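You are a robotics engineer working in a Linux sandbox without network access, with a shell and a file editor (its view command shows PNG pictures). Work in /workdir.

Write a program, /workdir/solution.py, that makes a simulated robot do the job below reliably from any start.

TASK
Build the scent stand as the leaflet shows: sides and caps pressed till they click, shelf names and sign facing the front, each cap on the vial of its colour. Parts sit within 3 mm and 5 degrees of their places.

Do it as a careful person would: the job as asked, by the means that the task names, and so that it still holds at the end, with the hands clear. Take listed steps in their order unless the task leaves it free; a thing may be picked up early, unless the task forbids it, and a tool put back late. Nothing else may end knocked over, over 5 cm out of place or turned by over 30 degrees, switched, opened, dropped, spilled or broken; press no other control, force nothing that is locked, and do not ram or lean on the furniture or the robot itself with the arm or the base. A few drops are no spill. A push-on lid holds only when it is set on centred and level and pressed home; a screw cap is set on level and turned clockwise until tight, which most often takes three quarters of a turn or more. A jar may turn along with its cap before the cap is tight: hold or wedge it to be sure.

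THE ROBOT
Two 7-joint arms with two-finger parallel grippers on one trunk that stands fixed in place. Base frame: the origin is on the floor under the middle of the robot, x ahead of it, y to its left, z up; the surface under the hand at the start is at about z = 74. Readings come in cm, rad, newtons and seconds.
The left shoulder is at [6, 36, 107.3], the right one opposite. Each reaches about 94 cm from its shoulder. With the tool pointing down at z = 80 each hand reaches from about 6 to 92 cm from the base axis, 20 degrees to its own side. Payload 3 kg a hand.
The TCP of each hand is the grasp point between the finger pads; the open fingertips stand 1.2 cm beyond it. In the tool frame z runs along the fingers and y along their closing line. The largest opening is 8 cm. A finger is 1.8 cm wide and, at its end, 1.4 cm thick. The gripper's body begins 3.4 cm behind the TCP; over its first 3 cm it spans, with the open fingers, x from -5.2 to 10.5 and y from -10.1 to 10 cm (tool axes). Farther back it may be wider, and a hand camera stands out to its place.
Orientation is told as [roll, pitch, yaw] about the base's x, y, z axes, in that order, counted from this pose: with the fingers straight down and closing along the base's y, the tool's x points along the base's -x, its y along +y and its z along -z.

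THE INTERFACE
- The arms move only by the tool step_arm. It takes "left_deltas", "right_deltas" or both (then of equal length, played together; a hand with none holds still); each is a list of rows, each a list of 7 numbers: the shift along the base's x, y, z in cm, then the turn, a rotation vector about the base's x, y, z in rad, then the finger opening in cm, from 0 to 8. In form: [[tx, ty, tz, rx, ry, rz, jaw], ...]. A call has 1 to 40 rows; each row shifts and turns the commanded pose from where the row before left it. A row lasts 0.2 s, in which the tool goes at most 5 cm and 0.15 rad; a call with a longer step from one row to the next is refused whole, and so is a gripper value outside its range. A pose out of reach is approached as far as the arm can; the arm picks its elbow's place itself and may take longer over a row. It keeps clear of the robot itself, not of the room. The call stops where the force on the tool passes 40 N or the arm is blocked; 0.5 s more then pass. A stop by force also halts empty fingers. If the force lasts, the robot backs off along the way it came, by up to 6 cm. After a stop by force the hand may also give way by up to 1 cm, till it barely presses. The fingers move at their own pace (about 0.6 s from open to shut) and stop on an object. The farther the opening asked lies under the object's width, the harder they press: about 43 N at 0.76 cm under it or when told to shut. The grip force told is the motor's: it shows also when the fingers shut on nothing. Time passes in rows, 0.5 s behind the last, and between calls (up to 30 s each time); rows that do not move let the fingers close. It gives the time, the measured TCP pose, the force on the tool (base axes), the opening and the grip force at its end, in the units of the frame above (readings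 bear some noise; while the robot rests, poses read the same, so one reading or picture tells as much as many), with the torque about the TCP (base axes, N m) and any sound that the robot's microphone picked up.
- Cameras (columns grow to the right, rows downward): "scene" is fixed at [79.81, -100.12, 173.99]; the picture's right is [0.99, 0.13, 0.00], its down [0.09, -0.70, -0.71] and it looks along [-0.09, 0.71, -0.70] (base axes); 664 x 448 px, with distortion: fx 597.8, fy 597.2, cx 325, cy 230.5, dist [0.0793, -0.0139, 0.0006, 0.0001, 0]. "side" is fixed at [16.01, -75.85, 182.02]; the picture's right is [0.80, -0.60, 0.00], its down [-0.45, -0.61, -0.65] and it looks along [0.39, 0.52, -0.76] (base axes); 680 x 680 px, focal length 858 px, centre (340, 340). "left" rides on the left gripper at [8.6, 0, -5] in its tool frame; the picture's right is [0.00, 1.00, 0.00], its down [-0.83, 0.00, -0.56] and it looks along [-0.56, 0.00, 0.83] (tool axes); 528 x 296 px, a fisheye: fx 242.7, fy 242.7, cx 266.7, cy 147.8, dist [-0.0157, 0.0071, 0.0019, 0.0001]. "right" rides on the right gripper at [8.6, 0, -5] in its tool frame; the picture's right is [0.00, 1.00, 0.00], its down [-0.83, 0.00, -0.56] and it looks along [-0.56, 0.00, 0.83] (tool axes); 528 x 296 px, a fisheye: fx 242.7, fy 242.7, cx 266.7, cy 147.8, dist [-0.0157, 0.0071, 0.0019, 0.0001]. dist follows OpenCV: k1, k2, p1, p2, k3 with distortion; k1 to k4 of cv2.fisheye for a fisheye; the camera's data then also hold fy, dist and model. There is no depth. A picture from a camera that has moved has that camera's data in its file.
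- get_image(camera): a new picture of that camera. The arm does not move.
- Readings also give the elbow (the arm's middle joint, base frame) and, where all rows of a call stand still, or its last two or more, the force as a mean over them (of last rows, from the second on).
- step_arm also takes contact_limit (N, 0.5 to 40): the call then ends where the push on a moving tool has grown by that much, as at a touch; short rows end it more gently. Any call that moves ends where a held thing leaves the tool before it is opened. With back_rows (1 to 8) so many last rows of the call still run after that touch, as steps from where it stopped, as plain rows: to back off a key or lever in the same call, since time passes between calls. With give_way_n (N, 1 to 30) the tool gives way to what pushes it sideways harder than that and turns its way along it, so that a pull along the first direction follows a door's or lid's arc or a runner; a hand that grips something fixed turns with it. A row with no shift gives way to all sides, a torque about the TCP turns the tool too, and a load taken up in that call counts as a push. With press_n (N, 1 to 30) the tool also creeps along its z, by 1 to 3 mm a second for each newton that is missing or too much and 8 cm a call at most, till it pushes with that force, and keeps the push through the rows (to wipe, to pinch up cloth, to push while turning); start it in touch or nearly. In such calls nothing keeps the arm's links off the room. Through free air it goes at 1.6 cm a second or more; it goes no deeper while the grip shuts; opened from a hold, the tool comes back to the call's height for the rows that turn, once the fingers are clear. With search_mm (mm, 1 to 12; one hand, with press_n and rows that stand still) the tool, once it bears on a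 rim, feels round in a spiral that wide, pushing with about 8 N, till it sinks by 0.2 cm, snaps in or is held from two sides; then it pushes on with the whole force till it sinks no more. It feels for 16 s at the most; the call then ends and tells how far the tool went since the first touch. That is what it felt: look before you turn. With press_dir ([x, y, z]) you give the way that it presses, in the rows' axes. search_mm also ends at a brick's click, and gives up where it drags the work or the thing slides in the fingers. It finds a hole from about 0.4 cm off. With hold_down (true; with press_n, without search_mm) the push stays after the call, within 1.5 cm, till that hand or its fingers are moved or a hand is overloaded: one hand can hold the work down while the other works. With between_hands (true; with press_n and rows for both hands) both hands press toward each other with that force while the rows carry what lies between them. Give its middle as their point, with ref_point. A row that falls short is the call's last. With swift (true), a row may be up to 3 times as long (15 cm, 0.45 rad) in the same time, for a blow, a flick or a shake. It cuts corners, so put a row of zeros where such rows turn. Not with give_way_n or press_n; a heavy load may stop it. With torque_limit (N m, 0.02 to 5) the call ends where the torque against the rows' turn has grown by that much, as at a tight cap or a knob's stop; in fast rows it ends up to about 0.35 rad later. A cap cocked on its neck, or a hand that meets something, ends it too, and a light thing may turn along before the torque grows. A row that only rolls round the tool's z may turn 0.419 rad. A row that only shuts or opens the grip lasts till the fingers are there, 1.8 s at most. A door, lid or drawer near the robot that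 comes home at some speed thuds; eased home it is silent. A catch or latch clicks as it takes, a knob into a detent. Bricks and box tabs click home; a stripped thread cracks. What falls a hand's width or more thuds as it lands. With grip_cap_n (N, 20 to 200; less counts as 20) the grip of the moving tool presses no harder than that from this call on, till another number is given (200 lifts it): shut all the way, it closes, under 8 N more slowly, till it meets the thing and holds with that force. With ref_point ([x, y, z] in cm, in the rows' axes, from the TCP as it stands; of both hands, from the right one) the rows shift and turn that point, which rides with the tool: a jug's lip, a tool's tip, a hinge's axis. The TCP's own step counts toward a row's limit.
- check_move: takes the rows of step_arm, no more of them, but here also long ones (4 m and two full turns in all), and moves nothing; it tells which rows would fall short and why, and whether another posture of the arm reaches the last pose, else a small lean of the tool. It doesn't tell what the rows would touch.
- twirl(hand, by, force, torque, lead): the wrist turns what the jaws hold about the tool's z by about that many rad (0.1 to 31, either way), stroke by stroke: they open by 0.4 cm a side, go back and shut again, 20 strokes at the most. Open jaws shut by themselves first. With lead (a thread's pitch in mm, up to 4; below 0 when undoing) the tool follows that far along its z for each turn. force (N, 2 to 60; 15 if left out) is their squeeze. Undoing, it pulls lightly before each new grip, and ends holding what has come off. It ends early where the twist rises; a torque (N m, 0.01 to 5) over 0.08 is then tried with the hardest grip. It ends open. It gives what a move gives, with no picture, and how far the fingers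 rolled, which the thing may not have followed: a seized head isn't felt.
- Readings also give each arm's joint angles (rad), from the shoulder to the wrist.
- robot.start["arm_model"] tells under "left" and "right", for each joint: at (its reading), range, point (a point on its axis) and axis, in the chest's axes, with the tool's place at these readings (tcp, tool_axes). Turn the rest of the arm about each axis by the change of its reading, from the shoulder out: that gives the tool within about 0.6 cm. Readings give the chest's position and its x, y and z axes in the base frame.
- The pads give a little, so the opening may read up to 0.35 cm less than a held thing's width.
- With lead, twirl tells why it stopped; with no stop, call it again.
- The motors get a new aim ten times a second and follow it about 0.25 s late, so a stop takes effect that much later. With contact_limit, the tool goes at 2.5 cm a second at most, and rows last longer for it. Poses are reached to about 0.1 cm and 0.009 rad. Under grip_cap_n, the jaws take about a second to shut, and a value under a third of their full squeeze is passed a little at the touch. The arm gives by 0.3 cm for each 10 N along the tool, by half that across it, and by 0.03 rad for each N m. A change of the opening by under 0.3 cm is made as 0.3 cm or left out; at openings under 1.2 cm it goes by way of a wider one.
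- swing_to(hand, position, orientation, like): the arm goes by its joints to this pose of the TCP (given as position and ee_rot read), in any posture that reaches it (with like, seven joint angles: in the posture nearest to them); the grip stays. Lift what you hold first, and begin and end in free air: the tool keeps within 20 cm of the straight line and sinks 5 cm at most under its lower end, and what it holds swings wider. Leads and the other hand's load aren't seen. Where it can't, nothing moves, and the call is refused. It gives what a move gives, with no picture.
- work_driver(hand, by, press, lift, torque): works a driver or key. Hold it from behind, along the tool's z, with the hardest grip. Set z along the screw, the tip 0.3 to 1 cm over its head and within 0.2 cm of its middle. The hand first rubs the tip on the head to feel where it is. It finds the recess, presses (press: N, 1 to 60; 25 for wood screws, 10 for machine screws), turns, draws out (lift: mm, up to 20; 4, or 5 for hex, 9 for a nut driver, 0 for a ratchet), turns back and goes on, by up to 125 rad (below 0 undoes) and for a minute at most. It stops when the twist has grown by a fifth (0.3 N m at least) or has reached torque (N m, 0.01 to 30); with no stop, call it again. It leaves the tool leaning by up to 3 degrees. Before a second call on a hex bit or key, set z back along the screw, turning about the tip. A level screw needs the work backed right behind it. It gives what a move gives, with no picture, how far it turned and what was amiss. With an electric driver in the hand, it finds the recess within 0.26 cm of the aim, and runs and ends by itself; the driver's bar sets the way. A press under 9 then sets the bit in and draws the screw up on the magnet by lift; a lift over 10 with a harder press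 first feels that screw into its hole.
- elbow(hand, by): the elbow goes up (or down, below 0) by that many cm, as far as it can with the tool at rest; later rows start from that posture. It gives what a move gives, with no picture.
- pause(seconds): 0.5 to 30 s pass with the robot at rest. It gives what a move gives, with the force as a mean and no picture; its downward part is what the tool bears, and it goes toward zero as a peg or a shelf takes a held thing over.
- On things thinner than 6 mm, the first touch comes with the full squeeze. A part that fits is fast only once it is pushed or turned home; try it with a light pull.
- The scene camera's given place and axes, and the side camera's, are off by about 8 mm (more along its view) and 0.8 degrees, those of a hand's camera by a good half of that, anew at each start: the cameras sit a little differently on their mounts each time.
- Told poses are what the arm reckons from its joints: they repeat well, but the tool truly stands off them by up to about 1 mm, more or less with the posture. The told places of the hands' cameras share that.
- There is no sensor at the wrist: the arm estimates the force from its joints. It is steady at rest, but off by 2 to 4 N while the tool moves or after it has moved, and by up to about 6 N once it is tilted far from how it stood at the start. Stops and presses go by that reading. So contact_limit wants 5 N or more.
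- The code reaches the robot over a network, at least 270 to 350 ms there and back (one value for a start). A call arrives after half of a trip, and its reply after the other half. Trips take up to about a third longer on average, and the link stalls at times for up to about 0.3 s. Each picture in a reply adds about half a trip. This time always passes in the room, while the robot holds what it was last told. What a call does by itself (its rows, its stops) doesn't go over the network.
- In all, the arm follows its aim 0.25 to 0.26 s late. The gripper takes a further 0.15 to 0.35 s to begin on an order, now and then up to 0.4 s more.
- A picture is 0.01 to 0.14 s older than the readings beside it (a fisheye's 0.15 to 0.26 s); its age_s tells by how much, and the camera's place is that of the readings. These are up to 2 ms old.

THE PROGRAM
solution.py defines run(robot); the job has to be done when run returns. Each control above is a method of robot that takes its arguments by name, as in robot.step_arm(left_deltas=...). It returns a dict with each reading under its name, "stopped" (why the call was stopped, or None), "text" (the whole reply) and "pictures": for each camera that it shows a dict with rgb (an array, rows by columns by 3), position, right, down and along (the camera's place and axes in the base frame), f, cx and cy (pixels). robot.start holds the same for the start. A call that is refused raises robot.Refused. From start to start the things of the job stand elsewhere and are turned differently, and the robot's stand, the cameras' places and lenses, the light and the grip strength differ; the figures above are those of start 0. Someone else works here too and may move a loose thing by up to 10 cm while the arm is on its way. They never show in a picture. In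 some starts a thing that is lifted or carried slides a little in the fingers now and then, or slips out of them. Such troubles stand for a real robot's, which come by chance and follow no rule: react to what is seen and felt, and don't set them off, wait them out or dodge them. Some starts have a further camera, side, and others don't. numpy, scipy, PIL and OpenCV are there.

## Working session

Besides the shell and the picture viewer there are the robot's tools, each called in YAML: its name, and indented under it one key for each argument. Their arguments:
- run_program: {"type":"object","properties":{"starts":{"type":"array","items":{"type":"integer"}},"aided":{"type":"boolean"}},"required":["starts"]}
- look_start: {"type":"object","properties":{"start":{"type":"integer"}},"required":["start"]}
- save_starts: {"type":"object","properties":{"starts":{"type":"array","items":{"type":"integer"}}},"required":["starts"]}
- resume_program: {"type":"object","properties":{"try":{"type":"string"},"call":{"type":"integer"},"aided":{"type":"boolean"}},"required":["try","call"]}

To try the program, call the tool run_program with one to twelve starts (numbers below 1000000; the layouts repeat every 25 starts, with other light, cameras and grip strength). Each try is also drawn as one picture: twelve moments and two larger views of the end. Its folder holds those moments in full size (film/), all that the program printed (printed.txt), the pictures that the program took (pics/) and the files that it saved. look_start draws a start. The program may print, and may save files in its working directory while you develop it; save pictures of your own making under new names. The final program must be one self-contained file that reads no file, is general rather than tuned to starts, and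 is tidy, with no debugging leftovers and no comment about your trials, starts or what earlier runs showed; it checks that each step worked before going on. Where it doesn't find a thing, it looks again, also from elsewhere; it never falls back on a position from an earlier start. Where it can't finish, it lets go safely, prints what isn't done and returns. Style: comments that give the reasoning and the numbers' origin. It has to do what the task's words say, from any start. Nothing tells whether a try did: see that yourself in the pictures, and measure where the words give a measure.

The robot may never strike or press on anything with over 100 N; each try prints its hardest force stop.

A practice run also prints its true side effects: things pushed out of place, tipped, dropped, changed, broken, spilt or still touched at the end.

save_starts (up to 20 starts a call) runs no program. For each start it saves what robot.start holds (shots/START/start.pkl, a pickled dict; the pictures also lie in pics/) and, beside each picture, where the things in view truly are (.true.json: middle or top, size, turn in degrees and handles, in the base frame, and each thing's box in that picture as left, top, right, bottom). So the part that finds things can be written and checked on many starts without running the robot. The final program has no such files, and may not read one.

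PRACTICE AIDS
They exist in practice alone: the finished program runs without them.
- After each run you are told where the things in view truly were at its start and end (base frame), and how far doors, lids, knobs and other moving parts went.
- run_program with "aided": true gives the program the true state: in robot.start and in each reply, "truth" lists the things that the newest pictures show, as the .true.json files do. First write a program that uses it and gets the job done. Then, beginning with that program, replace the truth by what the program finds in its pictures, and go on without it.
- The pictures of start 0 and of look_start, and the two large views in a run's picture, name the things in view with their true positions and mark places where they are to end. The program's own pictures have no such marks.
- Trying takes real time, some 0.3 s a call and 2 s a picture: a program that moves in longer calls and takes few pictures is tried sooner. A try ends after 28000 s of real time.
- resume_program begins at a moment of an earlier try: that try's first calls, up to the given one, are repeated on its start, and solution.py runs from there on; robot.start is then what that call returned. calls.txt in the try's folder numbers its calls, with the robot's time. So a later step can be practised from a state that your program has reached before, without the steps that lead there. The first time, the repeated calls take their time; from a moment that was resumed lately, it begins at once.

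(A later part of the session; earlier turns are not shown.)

```bash
cd /workdir && cat src/30_sight.py src/35_finder.py
```

```text
# ---------------------------------------------------------------------------
# Sight: pictures of the hand cameras, and fitting the parts' edges to them
# ---------------------------------------------------------------------------

# Tones of the parts, measured against the table's so that light and colour cast drop out: ranges of
# hue (degrees in the plane of log red/green and log blue/green), saturation (the distance in that
# plane) and log brightness.
TONES = {'red': ((-14, 10), (0.5, 2.0), (-2.0, 0.4)),
         'orange': ((-55, -21), (0.5, 1.6), (-1.9, 0.4)),
         'yellow': ((-98, -70), (0.45, 2.0), (-1.7, 0.7)),
         'green': ((-168, -112), (0.22, 1.5), (-2.1, 0.4)),
         'blue': ((102, 152), (0.28, 1.3), (-2.0, 0.4)),
         'purple': ((45, 85), (0.28, 1.3), (-1.9, 0.5)),
         'pink': ((0, 43), (0.16, 0.6), (-1.0, 0.8)),
         'brown': ((-46, -15), (0.17, 0.62), (-1.7, 0.0)),
         'beech': ((-72, -47), (0.17, 0.85), (-1.4, 0.6)),
         'glass': ((-45, 12), (0.25, 1.1), (-4.0, -1.2)),
         'cream': ((-200, 200), (-1, 0.22), (0.12, 2.0)),
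         'black': ((-200, 200), (-1, 0.2), (-4.0, -1.2)),
         'sheen': ((-200, 200), (-1, 0.14), (-4.0, -0.25))}  # black that mirrors the ceiling
TONE_BLUR = (8, 0.1, 0.12)  # the ranges fade out over this much

# All that the arms reach of the table.
AREA = np.array([[18.0, -66.0], [104.0, 66.0]])


def hue_of(tone):
    """A tone's direction in (log red/green, log blue/green, log brightness)."""
    return about('z', np.mean(TONES[tone][0]))[:, 0]


def plane(area, z, step):
    """A grid of points over an area, at one height."""
    x, y = np.meshgrid(*(np.arange(low, high + 1e-6, step) for low, high in area.T), indexing='ij')
    return np.stack([x, y, z + 0 * x], axis=-1)


def unhidden(eye, points, things):
    """Which points are seen from `eye` past all the things."""
    seen = np.ones(len(points), bool)
    sights = unit(points - eye)
    for thing in things:
        toward, into = thing.middle - eye, inverse(thing.pose)
        near = seen & (toward @ toward - np.maximum(sights @ toward, 0) ** 2 < thing.shape.radius ** 2)
        if near.any():
            seen[near] = ~thing.shape.hides(apply(into, eye), apply(into, points[near]))
    return seen


class View:
    """One picture of a hand camera."""

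    FIELD = 250  # px from the centre; beyond it the fisheye's picture darkens

    def __init__(self, arm, picture, tool, opening):
        self.arm, self.tool = arm, tool
        self.wobble = np.eye(4)  # error of this one reading of the arm's pose
        self.focal = np.array([picture['f'], picture['fy']])
        self.centre = np.array([picture['cx'], picture['cy']])
        self.distortion = [*picture['dist'][::-1], 1]
        self.rgb = cv2.GaussianBlur(picture['rgb'].astype(np.float32), (0, 0), 0.5)
        self.size = np.array(self.rgb.shape[1::-1])
        self.usable = np.zeros(self.rgb.shape[:2], np.uint8)
        cv2.circle(self.usable, tuple(int(c) for c in self.size // 2), self.FIELD, 1, -1)
        self.usable[:4] = self.usable[-4:] = 0
        for (low, high), mirror in itertools.product(finger_boxes(opening), ((1, 1, 1), (1, -1, 1))):
            ticks = [np.linspace(a - 0.1, b + 0.1, 3) for a, b in zip(low, high)]
            self.paint(self.usable, apply(tool, np.array(list(itertools.product(*ticks))) * mirror), 0)
        self.likenesses = {}

    @property
    def camera(self):
        return self.tool @ self.arm.told_mount @ self.arm.mount @ self.wobble

    def project(self, points):
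        local = apply(inverse(self.camera), points)
        radial = np.hypot(local[..., 0], local[..., 1]) + 1e-9
        angle = np.minimum(np.arctan2(radial, local[..., 2]), 1.4)  # beyond this all is out of the picture
        scale = angle * np.polyval(self.distortion, angle ** 2) / radial
        return local[..., :2] * scale[..., None] * self.focal + self.centre

    def paint(self, image, points, value):
        """Fill the outline that a convex set of points has in the picture."""
        cv2.fillConvexPoly(image, cv2.convexHull(np.round(self.project(points)).astype(np.int32)), value)

    def covered(self, things):
        mask = np.zeros_like(self.usable)
        for thing in things:
            for corners in thing.shape.hulls:
                self.paint(mask, apply(thing.pose, corners), 1)
        return mask

    def at(self, image, pixels):
        """Values of an image at the nearest pixels; its border stands for all outside."""
        columns, rows = np.moveaxis(np.clip(np.round(pixels), 0, self.size - 1).astype(int), -1, 0)
        return image[rows, columns]

    @cached_property
    def logs(self):
        """Log red/green, log blue/green and log brightness; 10 levels are added to calm the dark."""
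        red, green, blue = np.moveaxis(np.log(self.rgb + 10), 2, 0)
        return np.dstack([red - green, blue - green, np.log(self.rgb.mean(axis=2) + 10)])

    @cached_property
    def tones(self):
        """Hue, saturation and brightness of each pixel, against the table's.

        The table is the commonest of the nearly grey colours.  Its brightness is taken locally, for the shadows.
        """
        inside = np.zeros_like(self.usable)
        self.paint(inside, plane(AREA * (1, 0.75) + [[12, 0], [-12, 0]], TABLE, 4).reshape(-1, 3), 1)
        inside &= self.usable
        chroma, bright = self.logs[..., :2], self.logs[..., 2]
        counts, reds, blues = np.histogram2d(*chroma[(inside > 0) & (bright > 4)].T, (24, 32), [[-0.12, 0.12], [-0.3, 0.02]])
        red, blue = np.unravel_index(ndimage.gaussian_filter(counts, 1.5).argmax(), counts.shape)
        chroma = chroma - np.float32([reds[red:red + 2].mean(), blues[blue:blue + 2].mean()])
        saturation = np.linalg.norm(chroma, axis=2)
        table = np.float32(inside * (saturation < 0.05) * (bright > 3.8)) + 1e-6
        usual = np.average(bright, weights=table)
        local = (cv2.blur(table * bright, (91, 91)) + 0.02 * usual) / (cv2.blur(table, (91, 91)) + 0.02)
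        return np.degrees(np.arctan2(chroma[..., 1], chroma[..., 0])), saturation, bright - local

    @cached_property
    def plain(self):
        """Pixels that are grey and even, like the bare table."""
        _, saturation, bright = self.tones
        spread = cv2.morphologyEx(cv2.GaussianBlur(bright, (0, 0), 0.8), cv2.MORPH_GRADIENT, np.ones((5, 5), np.uint8))
        return (cv2.blur(saturation, (3, 3)) < 0.08) & (spread < 0.2) & (bright > -0.9)

    def likeness(self, tone):
        """How well each pixel has one of the TONES, from 0 to 1."""
        if tone not in self.likenesses:
            self.likenesses[tone] = np.prod([np.clip(0.5 + np.minimum(value - low, high - value) / blur, 0, 1)
                                             for value, (low, high), blur in zip(self.tones, TONES[tone], TONE_BLUR)], axis=0)
        return self.likenesses[tone]

    def shows(self, points, things):
        """Which points are in the picture, with neither the fingers nor one of the things before them."""
        shown = self.at(self.usable, self.project(points)) > 0
        shown[shown] = unhidden(self.camera[:3, 3], points[shown], things)
        return shown

    def edge_samples(self, things):
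        """Points on the things' visible edges that have no parallel edge so near that the two would blur.

        Gives the points, the edges' normals in the picture, and the index of each point's thing.
        """
        parts = []
        for index, thing in enumerate(things):
            points, tangents, numbers = thing.shape.outline(apply(inverse(thing.pose), self.camera[:3, 3]))
            parts.append((apply(thing.pose, points), tangents @ thing.pose[:3, :3].T, numbers + 1000 * index))
        points, tangents, numbers = (np.concatenate(part) for part in zip(*parts))
        shown = self.shows(points, things)
        points, tangents, numbers = points[shown], tangents[shown], numbers[shown]
        pixels = self.project(points)
        normals = unit(self.project(points + 0.01 * tangents) - pixels)[:, ::-1] * (-1, 1)
        first, second = cKDTree(pixels).query_pairs(6, output_type='ndarray').T
        close = ((numbers[first] != numbers[second])
                 & (np.abs((normals[first] * normals[second]).sum(axis=1)) > 0.8)
                 & (np.abs(((pixels[first] - pixels[second]) * normals[first]).sum(axis=1)) < 2.5))
        alone = np.ones(len(points), bool)
        alone[first[close]] = alone[second[close]] = False
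        return points[alone], normals[alone], numbers[alone] // 1000

    def edge_offsets(self, points, normals, reach):
        """How far along its normal the picture's edge lies from each point (px), and a weight from 0 to 1."""
        steps = np.arange(-reach - 1.5, reach + 1.51, 0.5)
        line = self.project(points)[:, None] + normals[:, None] * steps[:, None]
        profile = 0
        for aside in (-1, 0, 1):
            where = (line + aside * normals[:, None, ::-1] * (-1, 1)).astype(np.float32)
            profile = profile + cv2.remap(self.rgb, where[..., 0], where[..., 1], cv2.INTER_CUBIC) / 3
        slope, steps = np.linalg.norm(profile[:, 4:] - profile[:, :-4], axis=2) / 2, steps[3:-3]
        before, here, after = slope[:, :-2], slope[:, 1:-1], slope[:, 2:]
        peaks = here * (here >= before) * (here > after)
        best = np.arange(len(points)), np.argmax(peaks * np.exp(-(steps / reach) ** 2), axis=1)
        between = 0.25 * (before - after) / np.minimum(before - 2 * here + after, -1e-6)
        # Grain gives slopes of up to 3 levels a pixel; a clear edge has 15 or more.
        return (steps + np.clip(between, -0.5, 0.5))[best], np.clip((peaks[best] - 3) / 12, 0, 1)

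    def pull(self, points, normals):
        """How each point's picture moves along its normal as the point moves along x, y and z (px/cm)."""
        moved = self.project(points[:, None] + 0.01 * np.eye(3)) - self.project(points)[:, None]
        return (moved * normals[:, None]).sum(axis=2) / 0.01


def twist(values):
    return pose(values[:3], turn(values[3:]))


def leverage(pull, points, frame):
    """Change of the edge offsets with the shift and turn of a frame that carries the points."""
    return np.c_[pull @ frame[:3, :3], np.cross(points - frame[:3, 3], pull) @ frame[:3, :3]]


class Body:
    """Things that move as one in a fit, and how far they may: shifts (cm) and turns (rad) in a frame."""

    def __init__(self, things, slack, frame=None):
        self.things, self.slack = things, np.array(slack, float)
        self.frame = pose(things[0].middle) if frame is None else frame
        self.moved = np.zeros(6)
        self.support = self.samples = 0  # share of the edge samples that met an edge, and their number
        self.weakest = 0                 # that share among the edges that pin it down in its least sure direction

    def move(self, values):
        motion = self.frame @ twist(values) @ inverse(self.frame)
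        for thing in self.things:
            thing.pose = motion @ thing.pose
        self.frame, self.moved = motion @ self.frame, self.moved + values

    def rate(self, met, change):
        """A plank that has moved along its length still meets most edges, so each direction is rated too."""
        self.samples, self.support = len(met), met.sum() / max(len(met), 1)
        across = unit(change[:, :3]) @ np.array([turn(UP * angle)[0] for angle in np.radians(range(0, 180, 10))]).T
        self.weakest = ((met @ across ** 2 + 1) / ((across ** 2).sum(axis=0) + 1)).min()


MOUNT_SLACK = np.repeat([0.5, 0.01], 3)     # as the robot's description gives it
WOBBLE_SLACK = np.repeat([0.04, 0.0015], 3)


def as_values(matrix):
    return np.r_[matrix[:3, 3], turn_between(np.eye(4), matrix)]


def fit(views, bodies, things, reaches, calibrate=False):
    """Move the bodies till their edges lie on the pictures' edges.

    `things` are all that may be in view.  Each round looks for edges within one of `reaches` (px).
    With `calibrate`, the cameras' mounts are fitted too.
    """
    arms = list({view.arm: None for view in views}) if calibrate else []
    wobbling = views if len(views) > 1 else []
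    slack = np.concatenate([body.slack for body in bodies] + [MOUNT_SLACK] * len(arms) + [WOBBLE_SLACK] * len(wobbling))
    block = {item: slice(6 * k, 6 * k + 6) for k, item in enumerate(bodies + arms + wobbling)}
    owner = np.array([next((k for k, body in enumerate(bodies) if thing in body.things), -1) for thing in things])
    for reach in reaches:
        rows = []
        for view in views:
            points, normals, index = view.edge_samples(things)
            points, normals, owners = (values[owner[index] >= 0] for values in (points, normals, owner[index]))
            if not len(points):
                continue
            pull = view.pull(points, normals)
            change = np.zeros((len(points), len(slack)))
            for k in np.unique(owners):
                change[owners == k, block[bodies[k]]] = leverage(pull[owners == k], points[owners == k], bodies[k].frame)
            for item in {view, view.arm} & block.keys():
                change[:, block[item]] = -leverage(pull, points, view.camera)
            rows.append((change, *view.edge_offsets(points, normals, reach), owners))
        if not rows:
            return
        change, offsets, strengths, owners = (np.concatenate(part) for part in zip(*rows))
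        gone = np.concatenate([body.moved for body in bodies] + [as_values(arm.mount) for arm in arms]
                              + [as_values(view.wobble) for view in wobbling])
        step = np.zeros(len(slack))
        for _ in range(5):  # least squares, reweighted so that stray edges count for little
            errors = offsets - change @ step
            weighted = change.T * (strengths / (1 + (errors / (0.3 * reach)) ** 2) ** 2)
            step = np.linalg.solve(weighted @ change + np.diag(slack ** -2), weighted @ offsets - gone / slack ** 2)
        for k, body in enumerate(bodies):
            body.move(step[block[body]])
            body.rate(((np.abs(errors) < 1) & (strengths > 0.1))[owners == k], change[owners == k, block[body]])
        for arm in arms:
            arm.mount = arm.mount @ twist(step[block[arm]])
        for view in wobbling:
            view.wobble = view.wobble @ twist(step[block[view]])


# ---------------------------------------------------------------------------
# Finding the parts
# ---------------------------------------------------------------------------

class Room:
    """What the pictures show besides the kit: where the table is, and what else stands on it."""

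    HEIGHTS = np.arange(1.5, 21, 1.5)  # above the table; higher up the gripper is clear of all

    def __init__(self, views):
        self.grid = plane(AREA, TABLE, 1)
        votes = np.array([self.votes(view, view.plain, self.grid) for view in views]).sum(axis=0)
        patches, _ = ndimage.label(ndimage.binary_opening(votes[0] > 0.55 * votes[1], np.ones((3, 3))))
        largest = patches == np.argmax(np.bincount(patches.ravel())[1:]) + 1
        table = np.zeros(largest.shape, np.uint8)
        cv2.fillConvexPoly(table, cv2.convexHull(np.argwhere(largest)[:, ::-1].astype(np.int32)), 1)
        table = np.maximum.accumulate(table, axis=0)  # things hide its back, which is out of reach
        self.inland = ndimage.distance_transform_edt(np.pad(table, ((1, 0), (0, 0))))[1:]
        self.cells = self.grid[self.inland > 5][:, None] + self.HEIGHTS[:, None] * UP
        self.counts = np.zeros((2, *self.cells.shape[:2]), int)
        self.clutter = self.grid[..., 2].copy()  # height of what is not of the kit

    @staticmethod
    def votes(view, mask, points):
        pixels = view.project(points)
        seen = view.at(view.usable, pixels) > 0
        return np.array([seen & (view.at(mask, pixels) > 0), seen])

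    def over_table(self, points, margin=2):
        cells = np.clip(np.round(points[..., :2] - AREA[0]).astype(int), 0, np.array(self.inland.shape) - 1)
        return self.inland[cells[..., 0], cells[..., 1]] > margin

    def carve(self, views, things):
        """Space is empty where the bare table or a part of the kit is seen through it."""
        for view in views:
            kit = cv2.dilate(view.covered(things), np.ones((7, 7)))
            clear = cv2.morphologyEx(kit | view.plain, cv2.MORPH_CLOSE, np.ones((3, 3)))
            self.counts += self.votes(view, cv2.erode(clear, np.ones((5, 5))), self.cells)
        clear, seen = self.counts
        filled = (seen > 0) & (clear < np.minimum(2, 0.5 * seen))
        filled = np.minimum.accumulate(filled, axis=1)  # nothing floats
        self.clutter[self.inland > 5] = TABLE + (filled * self.HEIGHTS).max(axis=1)


ON_TABLE = (1.0, 1.0, 0.005, 0.0005, 0.0005, 0.1)  # slack of a thing that rests flat


def guesses(shape, rest, views, room, others, area, count):
    """Poses at which a shape best matches its colour in the views; `rest` says which way up it lies.

    Every point inside a solid has its colour from wherever it is seen, and points around it do not.
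    So level slices through the views are compared with slices through the shape.
    """
    step = 0.5
    skin = apply(rest, shape.skin)
    middle = (skin.min(axis=0) + skin.max(axis=0)) / 2 * (1, 1, 0)
    reach = step * np.ceil((np.linalg.norm((skin - middle)[:, :2], axis=1).max() + 2) / step)
    upright_and_round = not shape.boxes and abs(rest[2, 2]) > 0.9
    yaws = [0] if upright_and_round else np.arange(0, 180 if shape.mark else 360, 6)
    placings = [pose(axes=about('z', yaw)) @ shifted(rest, -middle) for yaw in yaws]
    bottom, top = max(TABLE, skin[:, 2].min()), skin[:, 2].max()
    layers = int(np.clip(np.ceil((top - bottom) / 2), 1, 4))
    images = [np.max([view.likeness(tone) * (1 if tone == shape.tone else 0.5) for tone in set(shape.tones)], axis=0)
              for view in views]
    masks = [view.usable > view.covered([other for other in others if other.shape.tone == shape.tone]) for view in views]
    scores = 0
    for z in bottom + (top - bottom) * (np.arange(layers) + 0.6) / layers:
        grid, total, seen = plane(area, z, step), 0, 0.5
        for view, image, mask in zip(views, images, masks):
            pixels = view.project(grid)
            usable = view.at(mask, pixels)
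            total, seen = total + usable * view.at(image, pixels), seen + usable
        patch, matches = plane(np.array([[-reach] * 2, [reach] * 2]), z, step), []
        for placing in placings:
            distance = shape.distance(apply(inverse(placing), patch))
            inside, around = distance < 0.15, (distance > 0.6) & (distance < 2)
            kernel = inside / max(inside.sum(), 1) - 0.8 * around / max(around.sum(), 1)
            matches.append(cv2.filter2D(np.float32(total / seen), -1, kernel, borderType=cv2.BORDER_CONSTANT))
        scores = scores + np.array(matches) / layers
    scores *= room.over_table(grid)
    peaks = np.argwhere((scores > 0.08) & (scores == ndimage.maximum_filter(scores, (9, 7, 7), mode='wrap')))
    peaks = peaks[np.argsort(-scores[tuple(peaks.T)])[:count]]
    return [shifted(placings[k], grid[i, j] * (1, 1, 0)) for k, i, j in peaks]


def colour_match(thing, views, things):
    """The share of a thing's visible skin that has its colour."""
    shape = thing.shape
    coloured = shape.tones == shape.tone
    points, normals = apply(thing.pose, shape.skin[coloured]), shape.normals[coloured] @ thing.pose[:3, :3].T
    total, weights = 0, 1e-6
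    for view in views:
        toward = view.camera[:3, 3] - points
        facing = (unit(toward) * normals).sum(axis=1)
        shown = facing > 0.3
        shown[shown] = view.shows(points[shown], things)
        # Each point counts by its size in the picture; tops count most, as they have the best light.
        weight = facing / (toward ** 2).sum(axis=1) * (1 + 3 * np.maximum(normals[:, 2], 0))
        total += weight[shown] @ view.at(view.likeness(shape.tone), view.project(points[shown]))
        weights += weight[shown].sum()
    return total / weights


def overlap(thing, others):
    """Whether a thing lies inside one of the others, by more than a fit could be off."""
    core = apply(thing.pose, thing.shape.skin - 0.35 * thing.shape.normals)
    return any((other.shape.distance(apply(inverse(other.pose), core)) < -0.2).mean() > 0.08 for other in others)


def search(thing, views, room, others, rests, area=AREA, slack=ON_TABLE, count=5):
    """Set a thing's pose to the best that colours and edges give; return how good it is, from 0 to 1."""
    best, things = (0, None), others + [thing]
    for rest in rests:
        for thing.pose in guesses(thing.shape, rest, views, room, others, area, count):
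            body = Body([thing], slack)
            fit(views, [body], things, (8, 5, 3))
            if not overlap(thing, others):
                quality = body.support * np.sqrt(colour_match(thing, views, things))
                best = max(best, (quality, thing.pose), key=lambda pair: pair[0])
    quality, thing.pose = best
    return quality


def mark_evidence(thing, views, things):
    """Above 0 if a thing's mark is where its pose puts it, below 0 if that face is blank; a good view counts 1."""
    normal, ink, blank, colour = thing.shape.mark
    evidence = 0
    for view in views:
        toward = view.camera[:3, 3] - apply(thing.pose, ink.mean(axis=0))
        sharpness = unit(toward) @ thing.pose[:3, :3] @ normal * view.focal[0] / np.linalg.norm(toward)  # px/cm
        patches = [apply(thing.pose, points) for points in (ink, blank)]
        shown = [view.shows(points, things) for points in patches]
        if sharpness > 2 and min(part.mean() for part in shown) > 0.6:
            image = cv2.blur(view.logs @ np.float32(colour), (2, 2))
            inked, plain = (np.median(view.at(image, view.project(points[part]))) for points, part in zip(patches, shown))
            # A blank face gives up to 0.1, a mark from 0.27 on.
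            evidence += np.clip((inked - plain - 0.18) / 0.12, -1, 1) * min(sharpness / 4.5, 1.3) ** 2
    return evidence


HELD_SLACK = (0.04, 0.03, 0.5, 0.01, 0.03, 0.015)  # flat pads let a thing slide down, and swing about the closing line


def held_pose(thing, view, things):
    """Where a thing truly is in the fingers that see it, and the share of its edges that bear this out.

    It may have slid between the pads, so the fit starts from many such slides.  The pose that it had
    is preferred a little, and kept unless the fit moves the thing by more than its own error.
    """
    before, best = thing.pose, (-1, None, 0)
    level = unit(np.cross(view.tool[:3, 1], UP))
    frame = pose(view.tool[:3, 3], np.c_[level, view.tool[:3, 1], np.cross(level, view.tool[:3, 1])])
    for drop, swing in itertools.product((0, 0.4, 0.8, 1.2), (0, -0.1, 0.1, -0.2, 0.2)):
        thing.pose = frame @ twist([0, 0, -drop, 0, swing, 0]) @ inverse(frame) @ before
        body = Body([thing], HELD_SLACK, frame)
        fit([view], [body], things, (9, 5, 3))
        gone = np.linalg.norm(apply(thing.pose, thing.shape.skin) - apply(before, thing.shape.skin), axis=1).mean()
        merit = (body.support + body.weakest) / 2 * body.samples / (body.samples + 5) - 0.25 * np.sqrt(gone)
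        best = max(best, (merit, thing.pose if gone > 0.15 else before, body.support), key=lambda option: option[0])
    thing.pose = before
    return best[1:]
```

```bash
cd /workdir && cat src/50_arm.py src/60_planner.py
```

```text
# ---------------------------------------------------------------------------
# The arms
# ---------------------------------------------------------------------------

class Trouble(Exception):
    """A step did not work; the message says how."""


class Link:
    """The robot, with its latest readings."""

    def __init__(self, robot):
        self.robot = robot
        self.readings = robot.start

    def call(self, control, **arguments):
        try:
            self.readings = getattr(self.robot, control)(**arguments)
        except self.robot.Refused as refusal:
            raise Trouble(f'the robot refused a move ({refusal})')
        return self.readings


Posture = namedtuple('Posture', 'spare roll bend wrist elbow')


class Arm:
    """One arm: what it can reach, and straight moves of its tool."""

    ROW_SHIFT, ROW_TURN = 4.5, 0.14  # per row; the robot allows 5 cm and 0.15 rad
    ROWS = 40                        # per call

    def __init__(self, link, side):
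        self.link, self.side = link, side
        self.sign = 1 if side == 'left' else -1
        self.aim, self.jaw = self.pose, 8.0  # as last commanded
        self.load = self.hold = self.grip = None  # what the hand holds, its pose in the tool frame, and the Grip
        self.strained = False                # whether a push has left the commanded pose off the tool's
        start = link.robot.start
        picture = start['pictures'][side]
        axes = Rotation.from_matrix(np.c_[picture['right'], picture['down'], picture['along']]).as_matrix()
        self.told_mount = inverse(self.pose) @ pose(picture['position'], axes)
        self.sight = unit(self.told_mount[:3, 2] - 0.1 * self.told_mount[:3, 1])  # a little away from the fingers
        self.mount = np.eye(4)  # where the camera truly sits, seen from its told place
        model = start['arm_model'][side]
        points, axes = np.array(model['point']), np.array(model['axis'])
        self.shoulder = points[0] + start['chest position']
        self.upper = np.linalg.norm(points[3] - points[0])
        self.fore = np.linalg.norm(points[4] - points[3])
        # The forearm's roll axis passes the elbow at an angle.
        self.fore_skew = np.arccos(abs(unit(points[4] - points[3]) @ axes[4]))
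        told = np.array(model['tool_axes'])
        hand = told @ (np.array(model['tcp']) - points[4])  # from the wrist to the TCP, in tool axes
        self.hand_length, self.hand_offset = hand[2], np.hypot(*hand[:2])
        # The roll is the angle, about the tool's z, from the wrist's offset to the tool's -x.
        roll = np.arctan2(hand[1], -hand[0])
        sense = np.sign(axes[6] @ told[2])
        self.roll_range = np.sort(roll + sense * (np.array(model['range'][6]) - model['at'][6]))

    def reading(self, name):
        return self.link.readings[f'{self.side}_{name}']

    @property
    def pose(self):
        return pose(self.reading('position'), Rotation.from_euler('xyz', self.reading('ee_rot')).as_matrix() @ FINGERS_DOWN)

    def posture(self, poses):
        """The elbow-up posture for each of an array of tool poses.

        It gives the reach to spare (cm), the tool's roll on the last joint (rad), the bend between
        forearm and tool (rad), and the places of wrist and elbow.
        """
        x, y, z, tcp = (poses[..., :3, k] for k in range(4))
        forearm = unit(tcp - self.shoulder) - 0.3 * UP
        for _ in range(6):
            offset = unit(forearm - z * (forearm * z).sum(axis=-1, keepdims=True))
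            wrist = tcp - self.hand_length * z - self.hand_offset * offset
            span = np.linalg.norm(wrist - self.shoulder, axis=-1, keepdims=True)
            outward = (wrist - self.shoulder) / span
            upward = unit(UP - outward * outward[..., 2:])
            droop = np.arccos(np.clip((span ** 2 + self.fore ** 2 - self.upper ** 2) / (2 * span * self.fore), -1, 1))
            forearm = outward * np.cos(droop + self.fore_skew) - upward * np.sin(droop + self.fore_skew)
        elbow = wrist - self.fore * (outward * np.cos(droop) - upward * np.sin(droop))
        roll = np.arctan2((offset * y).sum(axis=-1), -(offset * x).sum(axis=-1))
        middle = self.roll_range.mean()
        roll = middle + (roll - middle + np.pi) % (2 * np.pi) - np.pi
        bend = np.arccos(np.clip((forearm * z).sum(axis=-1), -1, 1))
        return Posture(self.upper + self.fore - span[..., 0], roll, bend, wrist, elbow)

    def ease(self, poses):
        """How well each tool pose is within the arm's range: below 0 it is not, from 1 on with ease."""
        posture = self.posture(poses)
        to_stop = np.minimum(posture.roll - self.roll_range[0], self.roll_range[1] - posture.roll)
        span = self.upper + self.fore - posture.spare
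        return np.min([(posture.spare - 0.6) / 3,     # a stretched arm is neither accurate nor fast
                       (span - 27) / 8,               # nor can it fold up further
                       (to_stop - 0.1) / 0.3,
                       (posture.bend - 0.12) / 0.2,   # the wrist flips where it is straight
                       (2.6 - posture.bend) / 0.3], axis=0)

    def way(self, start, end):
        """Poses along the straight way between two, as a function of the fraction gone.

        The tool rolls the way round that keeps the last joint off its stops.
        """
        axis = np.cross(start[:3, 2], end[:3, 2])
        swing = unit(axis) * np.arctan2(np.linalg.norm(axis), start[:3, 2] @ end[:3, 2])
        rest = (turn(swing) @ start[:3, :3]).T @ end[:3, :3]
        twist = np.arctan2(rest[1, 0], rest[0, 0])

        def at(fraction):
            axes = turn(swing * fraction) @ start[:3, :3] @ turn(UP * twist * fraction)
            return pose(start[:3, 3] + fraction * (end[:3, 3] - start[:3, 3]), axes)

        rolls = self.posture(np.array([at(fraction) for fraction in np.linspace(0, 1, 9)])).roll
        twist += rolls[-1] - np.unwrap(rolls)[-1]
        return at, np.hypot(np.linalg.norm(swing), twist)

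    def rows_to(self, waypoints, pace):
        """Rows that take the commanded pose through the waypoints, easing in and out."""
        legs, start = [], self.aim
        for end in waypoints:
            at, angle = self.way(start, end)
            length = np.linalg.norm(end[:3, 3] - start[:3, 3])
            if length > 0.02 or angle > 0.001:
                legs.append((at, max(length / (pace * self.ROW_SHIFT), angle / self.ROW_TURN)))
                start = end
        poses = [self.aim]
        for at, length in legs:
            count = int(np.ceil(length)) + (length > 2)
            weights = np.ones(count)
            if length > 2:
                weights[[0, -1]] = 0.5
            poses += [at(fraction) for fraction in np.cumsum(weights) / weights.sum()]
        return [[*(end[:3, 3] - start[:3, 3]), *turn_between(start, end), self.jaw]
                for start, end in zip(poses, poses[1:])], poses[1:]

    def step(self, rows, **options):
        rows = [[float(value) for value in row] for row in rows]
        reply = self.link.call('step_arm', **{self.side + '_deltas': rows}, **options)
        if reply['stopped']:
            self.aim = self.pose
        return reply

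    def go(self, *waypoints, pace=1.0, **options):
        """Move through the waypoints; return why the robot stopped short, or None."""
        rows, poses = self.rows_to(waypoints, pace)
        for first in range(0, len(rows), self.ROWS):
            stopped = self.step(rows[first:first + self.ROWS], **options)['stopped']
            if stopped:
                return stopped
            self.aim = poses[min(first + self.ROWS, len(rows)) - 1]
        return None

    def take_bearings(self):
        """In free air the tool is where it was told to be, so its reading corrects what the rows have summed up.

        A single reading is off by the 0.1 cm and 0.009 rad to which poses are reached: it counts by half.
        """
        shift, swing = self.pose[:3, 3] - self.aim[:3, 3], turn_between(self.aim, self.pose)
        share = 0.5 if np.linalg.norm(shift) < 0.2 and np.linalg.norm(swing) < 0.015 else 1
        self.aim = pose(self.aim[:3, 3] + share * shift, turn(share * swing) @ self.aim[:3, :3])

    def carry_along(self):
        if self.load:
            self.load.pose = self.aim @ self.hold

    def set_jaw(self, *openings):
        """Bring the fingers to each opening in turn, and give the one that they come to."""
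        self.jaw = openings[-1]
        self.step([[0] * 6 + [opening] for opening in openings])
        return self.reading('opening')

    def press(self, force, rows, **options):
        """Push straight down with a force (N) for some rows, and give what the robot tells of it."""
        self.strained = True
        return self.step([[0] * 6 + [self.jaw]] * rows, press_n=force, press_dir=[0, 0, -1], **options)['text']

    def relax(self):
        """A push leaves the commanded pose up to 2 cm beyond the tool's: command the pose that it has."""
        if self.strained:
            self.aim, self.strained = shifted(self.pose, 0.1 * UP), False
            self.link.call('swing_to', hand=self.side, position=self.aim[:3, 3].tolist(),
                           orientation=self.reading('ee_rot'), like=self.reading('joint angles'))

    def looking(self, eye, heading, lean):
        """The tool pose that puts the hand camera at `eye`."""
        axes = tool_axes(heading, lean)
        return pose(eye - axes @ self.told_mount[:3, 3], axes)


# ---------------------------------------------------------------------------
# Planning: which hand takes a part how, and the way there
# ---------------------------------------------------------------------------

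class Relief:
    """The height of the highest thing over each spot.  What clears it can also come straight down."""

    STEP = 0.2

    def __init__(self, room, things):
        size = np.round((AREA[1] - AREA[0]) / self.STEP).astype(int) + 1
        heights = np.zeros(size, np.float32)
        solids = [apply(thing.pose, corners) for thing in things for corners in thing.shape.hulls]
        for solid in sorted(solids, key=lambda solid: solid[:, 2].max()):
            outline = np.round((solid[:, :2] - AREA[0]) / self.STEP).astype(np.int32)[:, ::-1]
            cv2.fillConvexPoly(heights, cv2.convexHull(outline), float(solid[:, 2].max()))
        clutter = cv2.resize(np.float32(room.clutter), tuple(size[::-1]), interpolation=cv2.INTER_NEAREST)
        self.grown = {0: np.maximum(heights, clutter * (clutter > TABLE))}

    def cells(self, points):
        return np.clip(((points[..., :2] - AREA[0]) / self.STEP + 0.5).astype(int), 0, np.array(self.grown[0].shape) - 1)

    def shortfall(self, points, margin):
        """How far each set of points must rise to keep `margin` beside things and half of it above them."""
        if margin not in self.grown:
            width = 2 * int(np.ceil(margin / self.STEP - 0.3)) + 1
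            disc = cv2.getStructuringElement(cv2.MORPH_ELLIPSE, (width, width))
            self.grown[margin] = cv2.dilate(self.grown[0], disc) + margin / 2
        cells = self.cells(points)
        return (self.grown[margin][cells[..., 0], cells[..., 1]] - points[..., 2]).max(axis=-1)

    def room_for(self, points, margins):
        """For each set of points, the share of the margins that it keeps."""
        kept = np.ones(len(points), bool)
        share = np.zeros(len(points))
        for margin in margins:
            kept[kept] = self.shortfall(points[kept], margin) < 0
            share += kept / len(margins)
        return share


def carried(tools, points):
    """Points of the tool frame, for each of an array of tool poses."""
    return np.float32(points) @ np.float32(tools[:, :3, :3]).transpose(0, 2, 1) + np.float32(tools[:, None, :3, 3])


# The tool's pose in the part's frame; the opening to come in with; the part's width there; and
# how good a grip it is, 0 being the best.
Grip = namedtuple('Grip', 'tool opening width flaw')
Plan = namedtuple('Plan', 'score arm grip pick place goal')


def grip(point, back, heading, lean, opening, width, flaw):
    """A grip with `point` of the part on the fingers' middle line, `back` beyond the TCP."""
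    axes = tool_axes(heading, lean)
    return Grip(pose(point - back * axes[:, 2], axes), opening, width, flaw)


def grips_for(thing):
    all_round = np.arange(-180, 180, 5)
    if thing.kind == 'side':
        # Best is the third step: it is over the tenon, so a press does not tip the side, and near the
        # middle of its weight.  The second step and the post leave the arm more freedom.
        return [grip((0, y, z), 0, heading, lean, 2.8, 1.2, flaw)
                for y, z, flaw in ((2.7, 6.8, 0), (-2.4, 3.8, 0.45), (7.8, 12.4, 0.7))
                for heading in (90, -90) for lean in all_round]
    if thing.kind == 'shelf':
        # Across its middle; or from pocket to pocket, which needs no room beside the shelf and lets the
        # tool lean out to a far one; or, for one farther still, from a pocket to the end.
        def dipping(x, floor, heading, lean, width, flaw):
            z = floor + 0.45 * np.cos(np.radians(lean)) + 0.9 * np.sin(np.radians(abs(lean)))  # lowest corner at `floor`
            return grip((x, 0, z), FINGERTIP - 0.45, heading, lean, width + 1.2, width, flaw)

        wall = np.sqrt(POCKET_RADIUS ** 2 - 0.9 ** 2)  # where a finger's two corners meet a pocket's wall
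        inner, outer, end = POCKET_X - wall, POCKET_X + wall, thing.shape.high[0]
        pinches = [(0, 2 * inner, 0.3)] + [(sign * (outer + end) / 2, end - outer, 0.9) for sign in (-1, 1)]
        return ([dipping(0, 0.25, heading, lean, 4.8, (lean / 70) ** 2) for heading in (0, 180) for lean in range(-40, 41, 5)]
                + [dipping(x, PLANK - POCKET_DEPTH + 0.15, heading, lean, width, flaw + (lean / 35) ** 2)
                   for x, width, flaw in pinches for heading in (90, -90) for lean in range(-32, 33, 4)])
    if thing.kind == 'sign':
        return [grip((x, 0, z), 0, heading, lean, 3.2, 1.8, 0.15 * (z - 2.4) + (x / 7) ** 2)
                for x in (-6, -3, 0, 3, 6) for z in (2.4, 3.0, 3.6) for heading in (0, 180) for lean in all_round]
    if thing.kind == 'vial':
        return [grip((0, 0, z), back, 0, lean, 4.4, 3.0, 0.15 * (z + back - 3.2))
                for z, back in ((3.0, 0.2), (3.3, 0.3), (3.5, 0.5)) for lean in all_round]
    return [grip((0, 0, CAP_HEIGHT / 2), back, 0, lean, 4.1, 2.7, 0.5 * (back - 0.45))
            for back in (0.45, 0.6, 0.75, 0.9) for lean in all_round]


class Planner:
    FINGER_MARGINS = (0.15, 0.35, 0.55)     # the fingers' shape is known well,
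    BODY_MARGINS = (0.2, 0.4, 0.6, 1.0, 1.6)  # the body's less so
    TRAVEL_MARGIN = 3.0
    TRAVEL_FLOOR = TABLE + VIAL_HEIGHT + 1  # clears a vial that someone has moved into the way
    STEEPEST = 56  # degrees from the vertical; beyond it the gripper's body meets the table

    def __init__(self, arms, room):
        self.arms, self.room = arms, room

    def stances(self, thing, others, grips):
        """For each arm and grip, the best tool pose on the thing and its score; below 0 there is none."""
        spins = np.array([pose(axes=about('z', spin)) for spin in (range(0, 360, 15) if thing.round else [0])])
        tools = thing.pose @ spins @ np.array([grip.tool for grip in grips])[:, None]
        tilt = np.degrees(np.arccos(np.clip(-tools[..., 2, 2], -1, 1)))
        eases = np.array([np.minimum(arm.ease(tools), arm.ease(tools + pose(5 * UP, np.zeros((3, 3))))) for arm in self.arms])
        worth = (tilt < self.STEEPEST) & (np.abs(tools[..., 2, 1]) < 0.13 + 0.5 * (not thing.round)) & (eases.max(axis=0) > 0)
        room = np.full(worth.shape, -1.0)
        openings = np.array([grip.opening for grip in grips])[:, None]
        around, with_thing = Relief(self.room, others), Relief(self.room, others + [thing])
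        for opening in np.unique(openings[worth.any(axis=1)]):
            these = worth & (openings == opening)
            fingers, body = carried(tools[these], finger_points(opening)), carried(tools[these], BODY_POINTS)
            share = np.minimum(around.room_for(fingers, self.FINGER_MARGINS), with_thing.room_for(body, self.BODY_MARGINS))
            off_table = (fingers[..., 2].min(axis=1) > TABLE + 0.12) & (body[..., 2].min(axis=1) > TABLE + 0.3)
            room[these] = np.where(off_table & (share > 0), share, -1)
        scores = np.minimum(np.minimum(eases, 1), room)
        merit = np.where(scores > 0, scores + 0.1 * np.minimum(eases, 2) + 0.1 * room - 0.3 * (tilt / 60) ** 2, -1)
        best = merit.argmax(axis=2)
        arm_index, grip_index = np.indices(best.shape)
        return tools[grip_index, best], scores[arm_index, grip_index, best], merit[arm_index, grip_index, best]

    def plan(self, thing, goal, others):
        """The best way to bring a thing to a goal in one grip, or None."""
        grips = grips_for(thing)
        plan = self.join(grips, self.stances(thing, others, grips), self.stances(thing.at(goal), others, grips))
        return plan and plan._replace(goal=goal)

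    def join(self, grips, at_pick, at_place):
        (picks, pick_scores, pick_merits), (places, place_scores, place_merits) = at_pick, at_place
        scores = np.minimum(pick_scores, place_scores)
        merits = np.where(scores > 0, scores + pick_merits + place_merits - [2 * grip.flaw for grip in grips], -np.inf)
        best = np.unravel_index(merits.argmax(), merits.shape)
        if scores[best] <= 0:
            return None
        return Plan(scores[best], self.arms[best[0]], grips[best[1]], picks[best], places[best], None)

    def staging(self, thing, others, others_then, home):
        """The best way to set a thing down on a free spot, from which it can later go home; or None."""
        grips = grips_for(thing)
        picks, places = self.stances(thing, others, grips), self.stances(thing.at(home), others_then, grips)
        relief = Relief(self.room, others + others_then + [thing])
        free = ndimage.distance_transform_edt(relief.grown[0] == 0) * Relief.STEP
        open_air = ndimage.distance_transform_edt(relief.grown[0] < TABLE + 5) * Relief.STEP
        spots = plane(np.array([[30, -40], [70, 40]]), TABLE, 2.5).reshape(-1, 3)
        spots = np.array([pose(spot, about('z', yaw)) for spot in spots for yaw in ([0] if thing.round else range(0, 360, 45))])
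        feet = carried(spots, thing.shape.skin[::7])
        cells = tuple(np.moveaxis(relief.cells(feet), -1, 0))
        fits = (free[cells].min(axis=1) > 2) & self.room.over_table(feet, 4).all(axis=1)
        # Roomy spots first, and of those the ones in front of the robot and near the thing's home.
        cost = (np.linalg.norm(spots[:, :2, 3] - (home[:2, 3] + (40, 0)) / 2, axis=1) / 4
                - np.minimum(free[cells].min(axis=1), 5) - np.minimum(open_air[cells].min(axis=1), 12) / 2)
        best = None
        for spot in spots[fits][np.argsort(cost[fits])][:200:3]:
            there = self.join(grips, picks, self.stances(thing.at(spot), others, grips))
            onward = there and self.join(grips, self.stances(thing.at(spot), others_then, grips), places)
            if onward and (best is None or min(there.score, onward.score) > best.score):
                best = there._replace(score=min(there.score, onward.score), goal=spot)
                if best.score > 0.9 * min(picks[1].max(), places[1].max(), 0.8):
                    break
        return best

    def route(self, arm, goal, things, load):
        """Waypoints that take the tool over everything to `goal`, or to as near above it as is clear."""
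        at, _ = arm.way(arm.aim, goal)
        tools = np.array([at(fraction) for fraction in np.linspace(0, 1, 41)])
        points = carried(tools, np.vstack([BODY_POINTS, finger_points(arm.jaw), load]))
        rise = np.maximum(Relief(self.room, things).shortfall(points, self.TRAVEL_MARGIN),
                          self.TRAVEL_FLOOR - points[..., 2].min(axis=1))
        heights = tools[:, 2, 3] + np.maximum(rise, 0)
        corners = [0]
        while corners[-1] < len(tools) - 1:  # a taut string over the heights
            rest = heights[corners[-1] + 1:] - heights[corners[-1]]
            slopes = rest / np.arange(1, len(rest) + 1)
            corners.append(corners[-1] + 1 + np.flatnonzero(slopes > slopes.max() - 0.03)[-1])
        return [shifted(tools[k], (heights[k] - tools[k, 2, 3]) * UP) for k in corners]

    def viewpoint(self, points, things, arms, distances, normal=None, unlike=()):
        """The arm and tool pose that see some points best: near, unhidden, and face on to `normal`.

        The view is kept apart from the earlier views in `unlike`.
        """
        middle, relief = points.mean(axis=0), Relief(self.room, things)
        best = 0, None, None
        for arm in arms:
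            tools = np.array([arm.looking(middle - distance * tool_axes(heading, lean) @ arm.sight, heading, lean)
                              for heading in range(0, 360, 20) for lean in (-25, -10, 5, 20) for distance in distances])
            tools = tools[arm.ease(tools) > 0.6]
            clear = relief.shortfall(carried(tools, np.vstack([BODY_POINTS, finger_points(8)])), self.TRAVEL_MARGIN) < 0
            for tool in tools[clear]:
                eye = apply(tool, arm.told_mount[:3, 3])
                merit = (1 if normal is None else unit(eye - middle) @ normal) / np.linalg.norm(eye - middle)
                for view in unlike:
                    merit *= min(1, np.linalg.norm(turn_between(view.tool, tool)) / 1.8 + 0.05)
                if merit > best[0]:
                    merit *= 0.05 + 0.95 * unhidden(eye, points, things).mean() ** 2
                    best = max(best, (merit, arm, tool), key=lambda option: option[0])
        if best[1] is None:
            raise Trouble('no camera can get a view of it')
        return best[1:]
```

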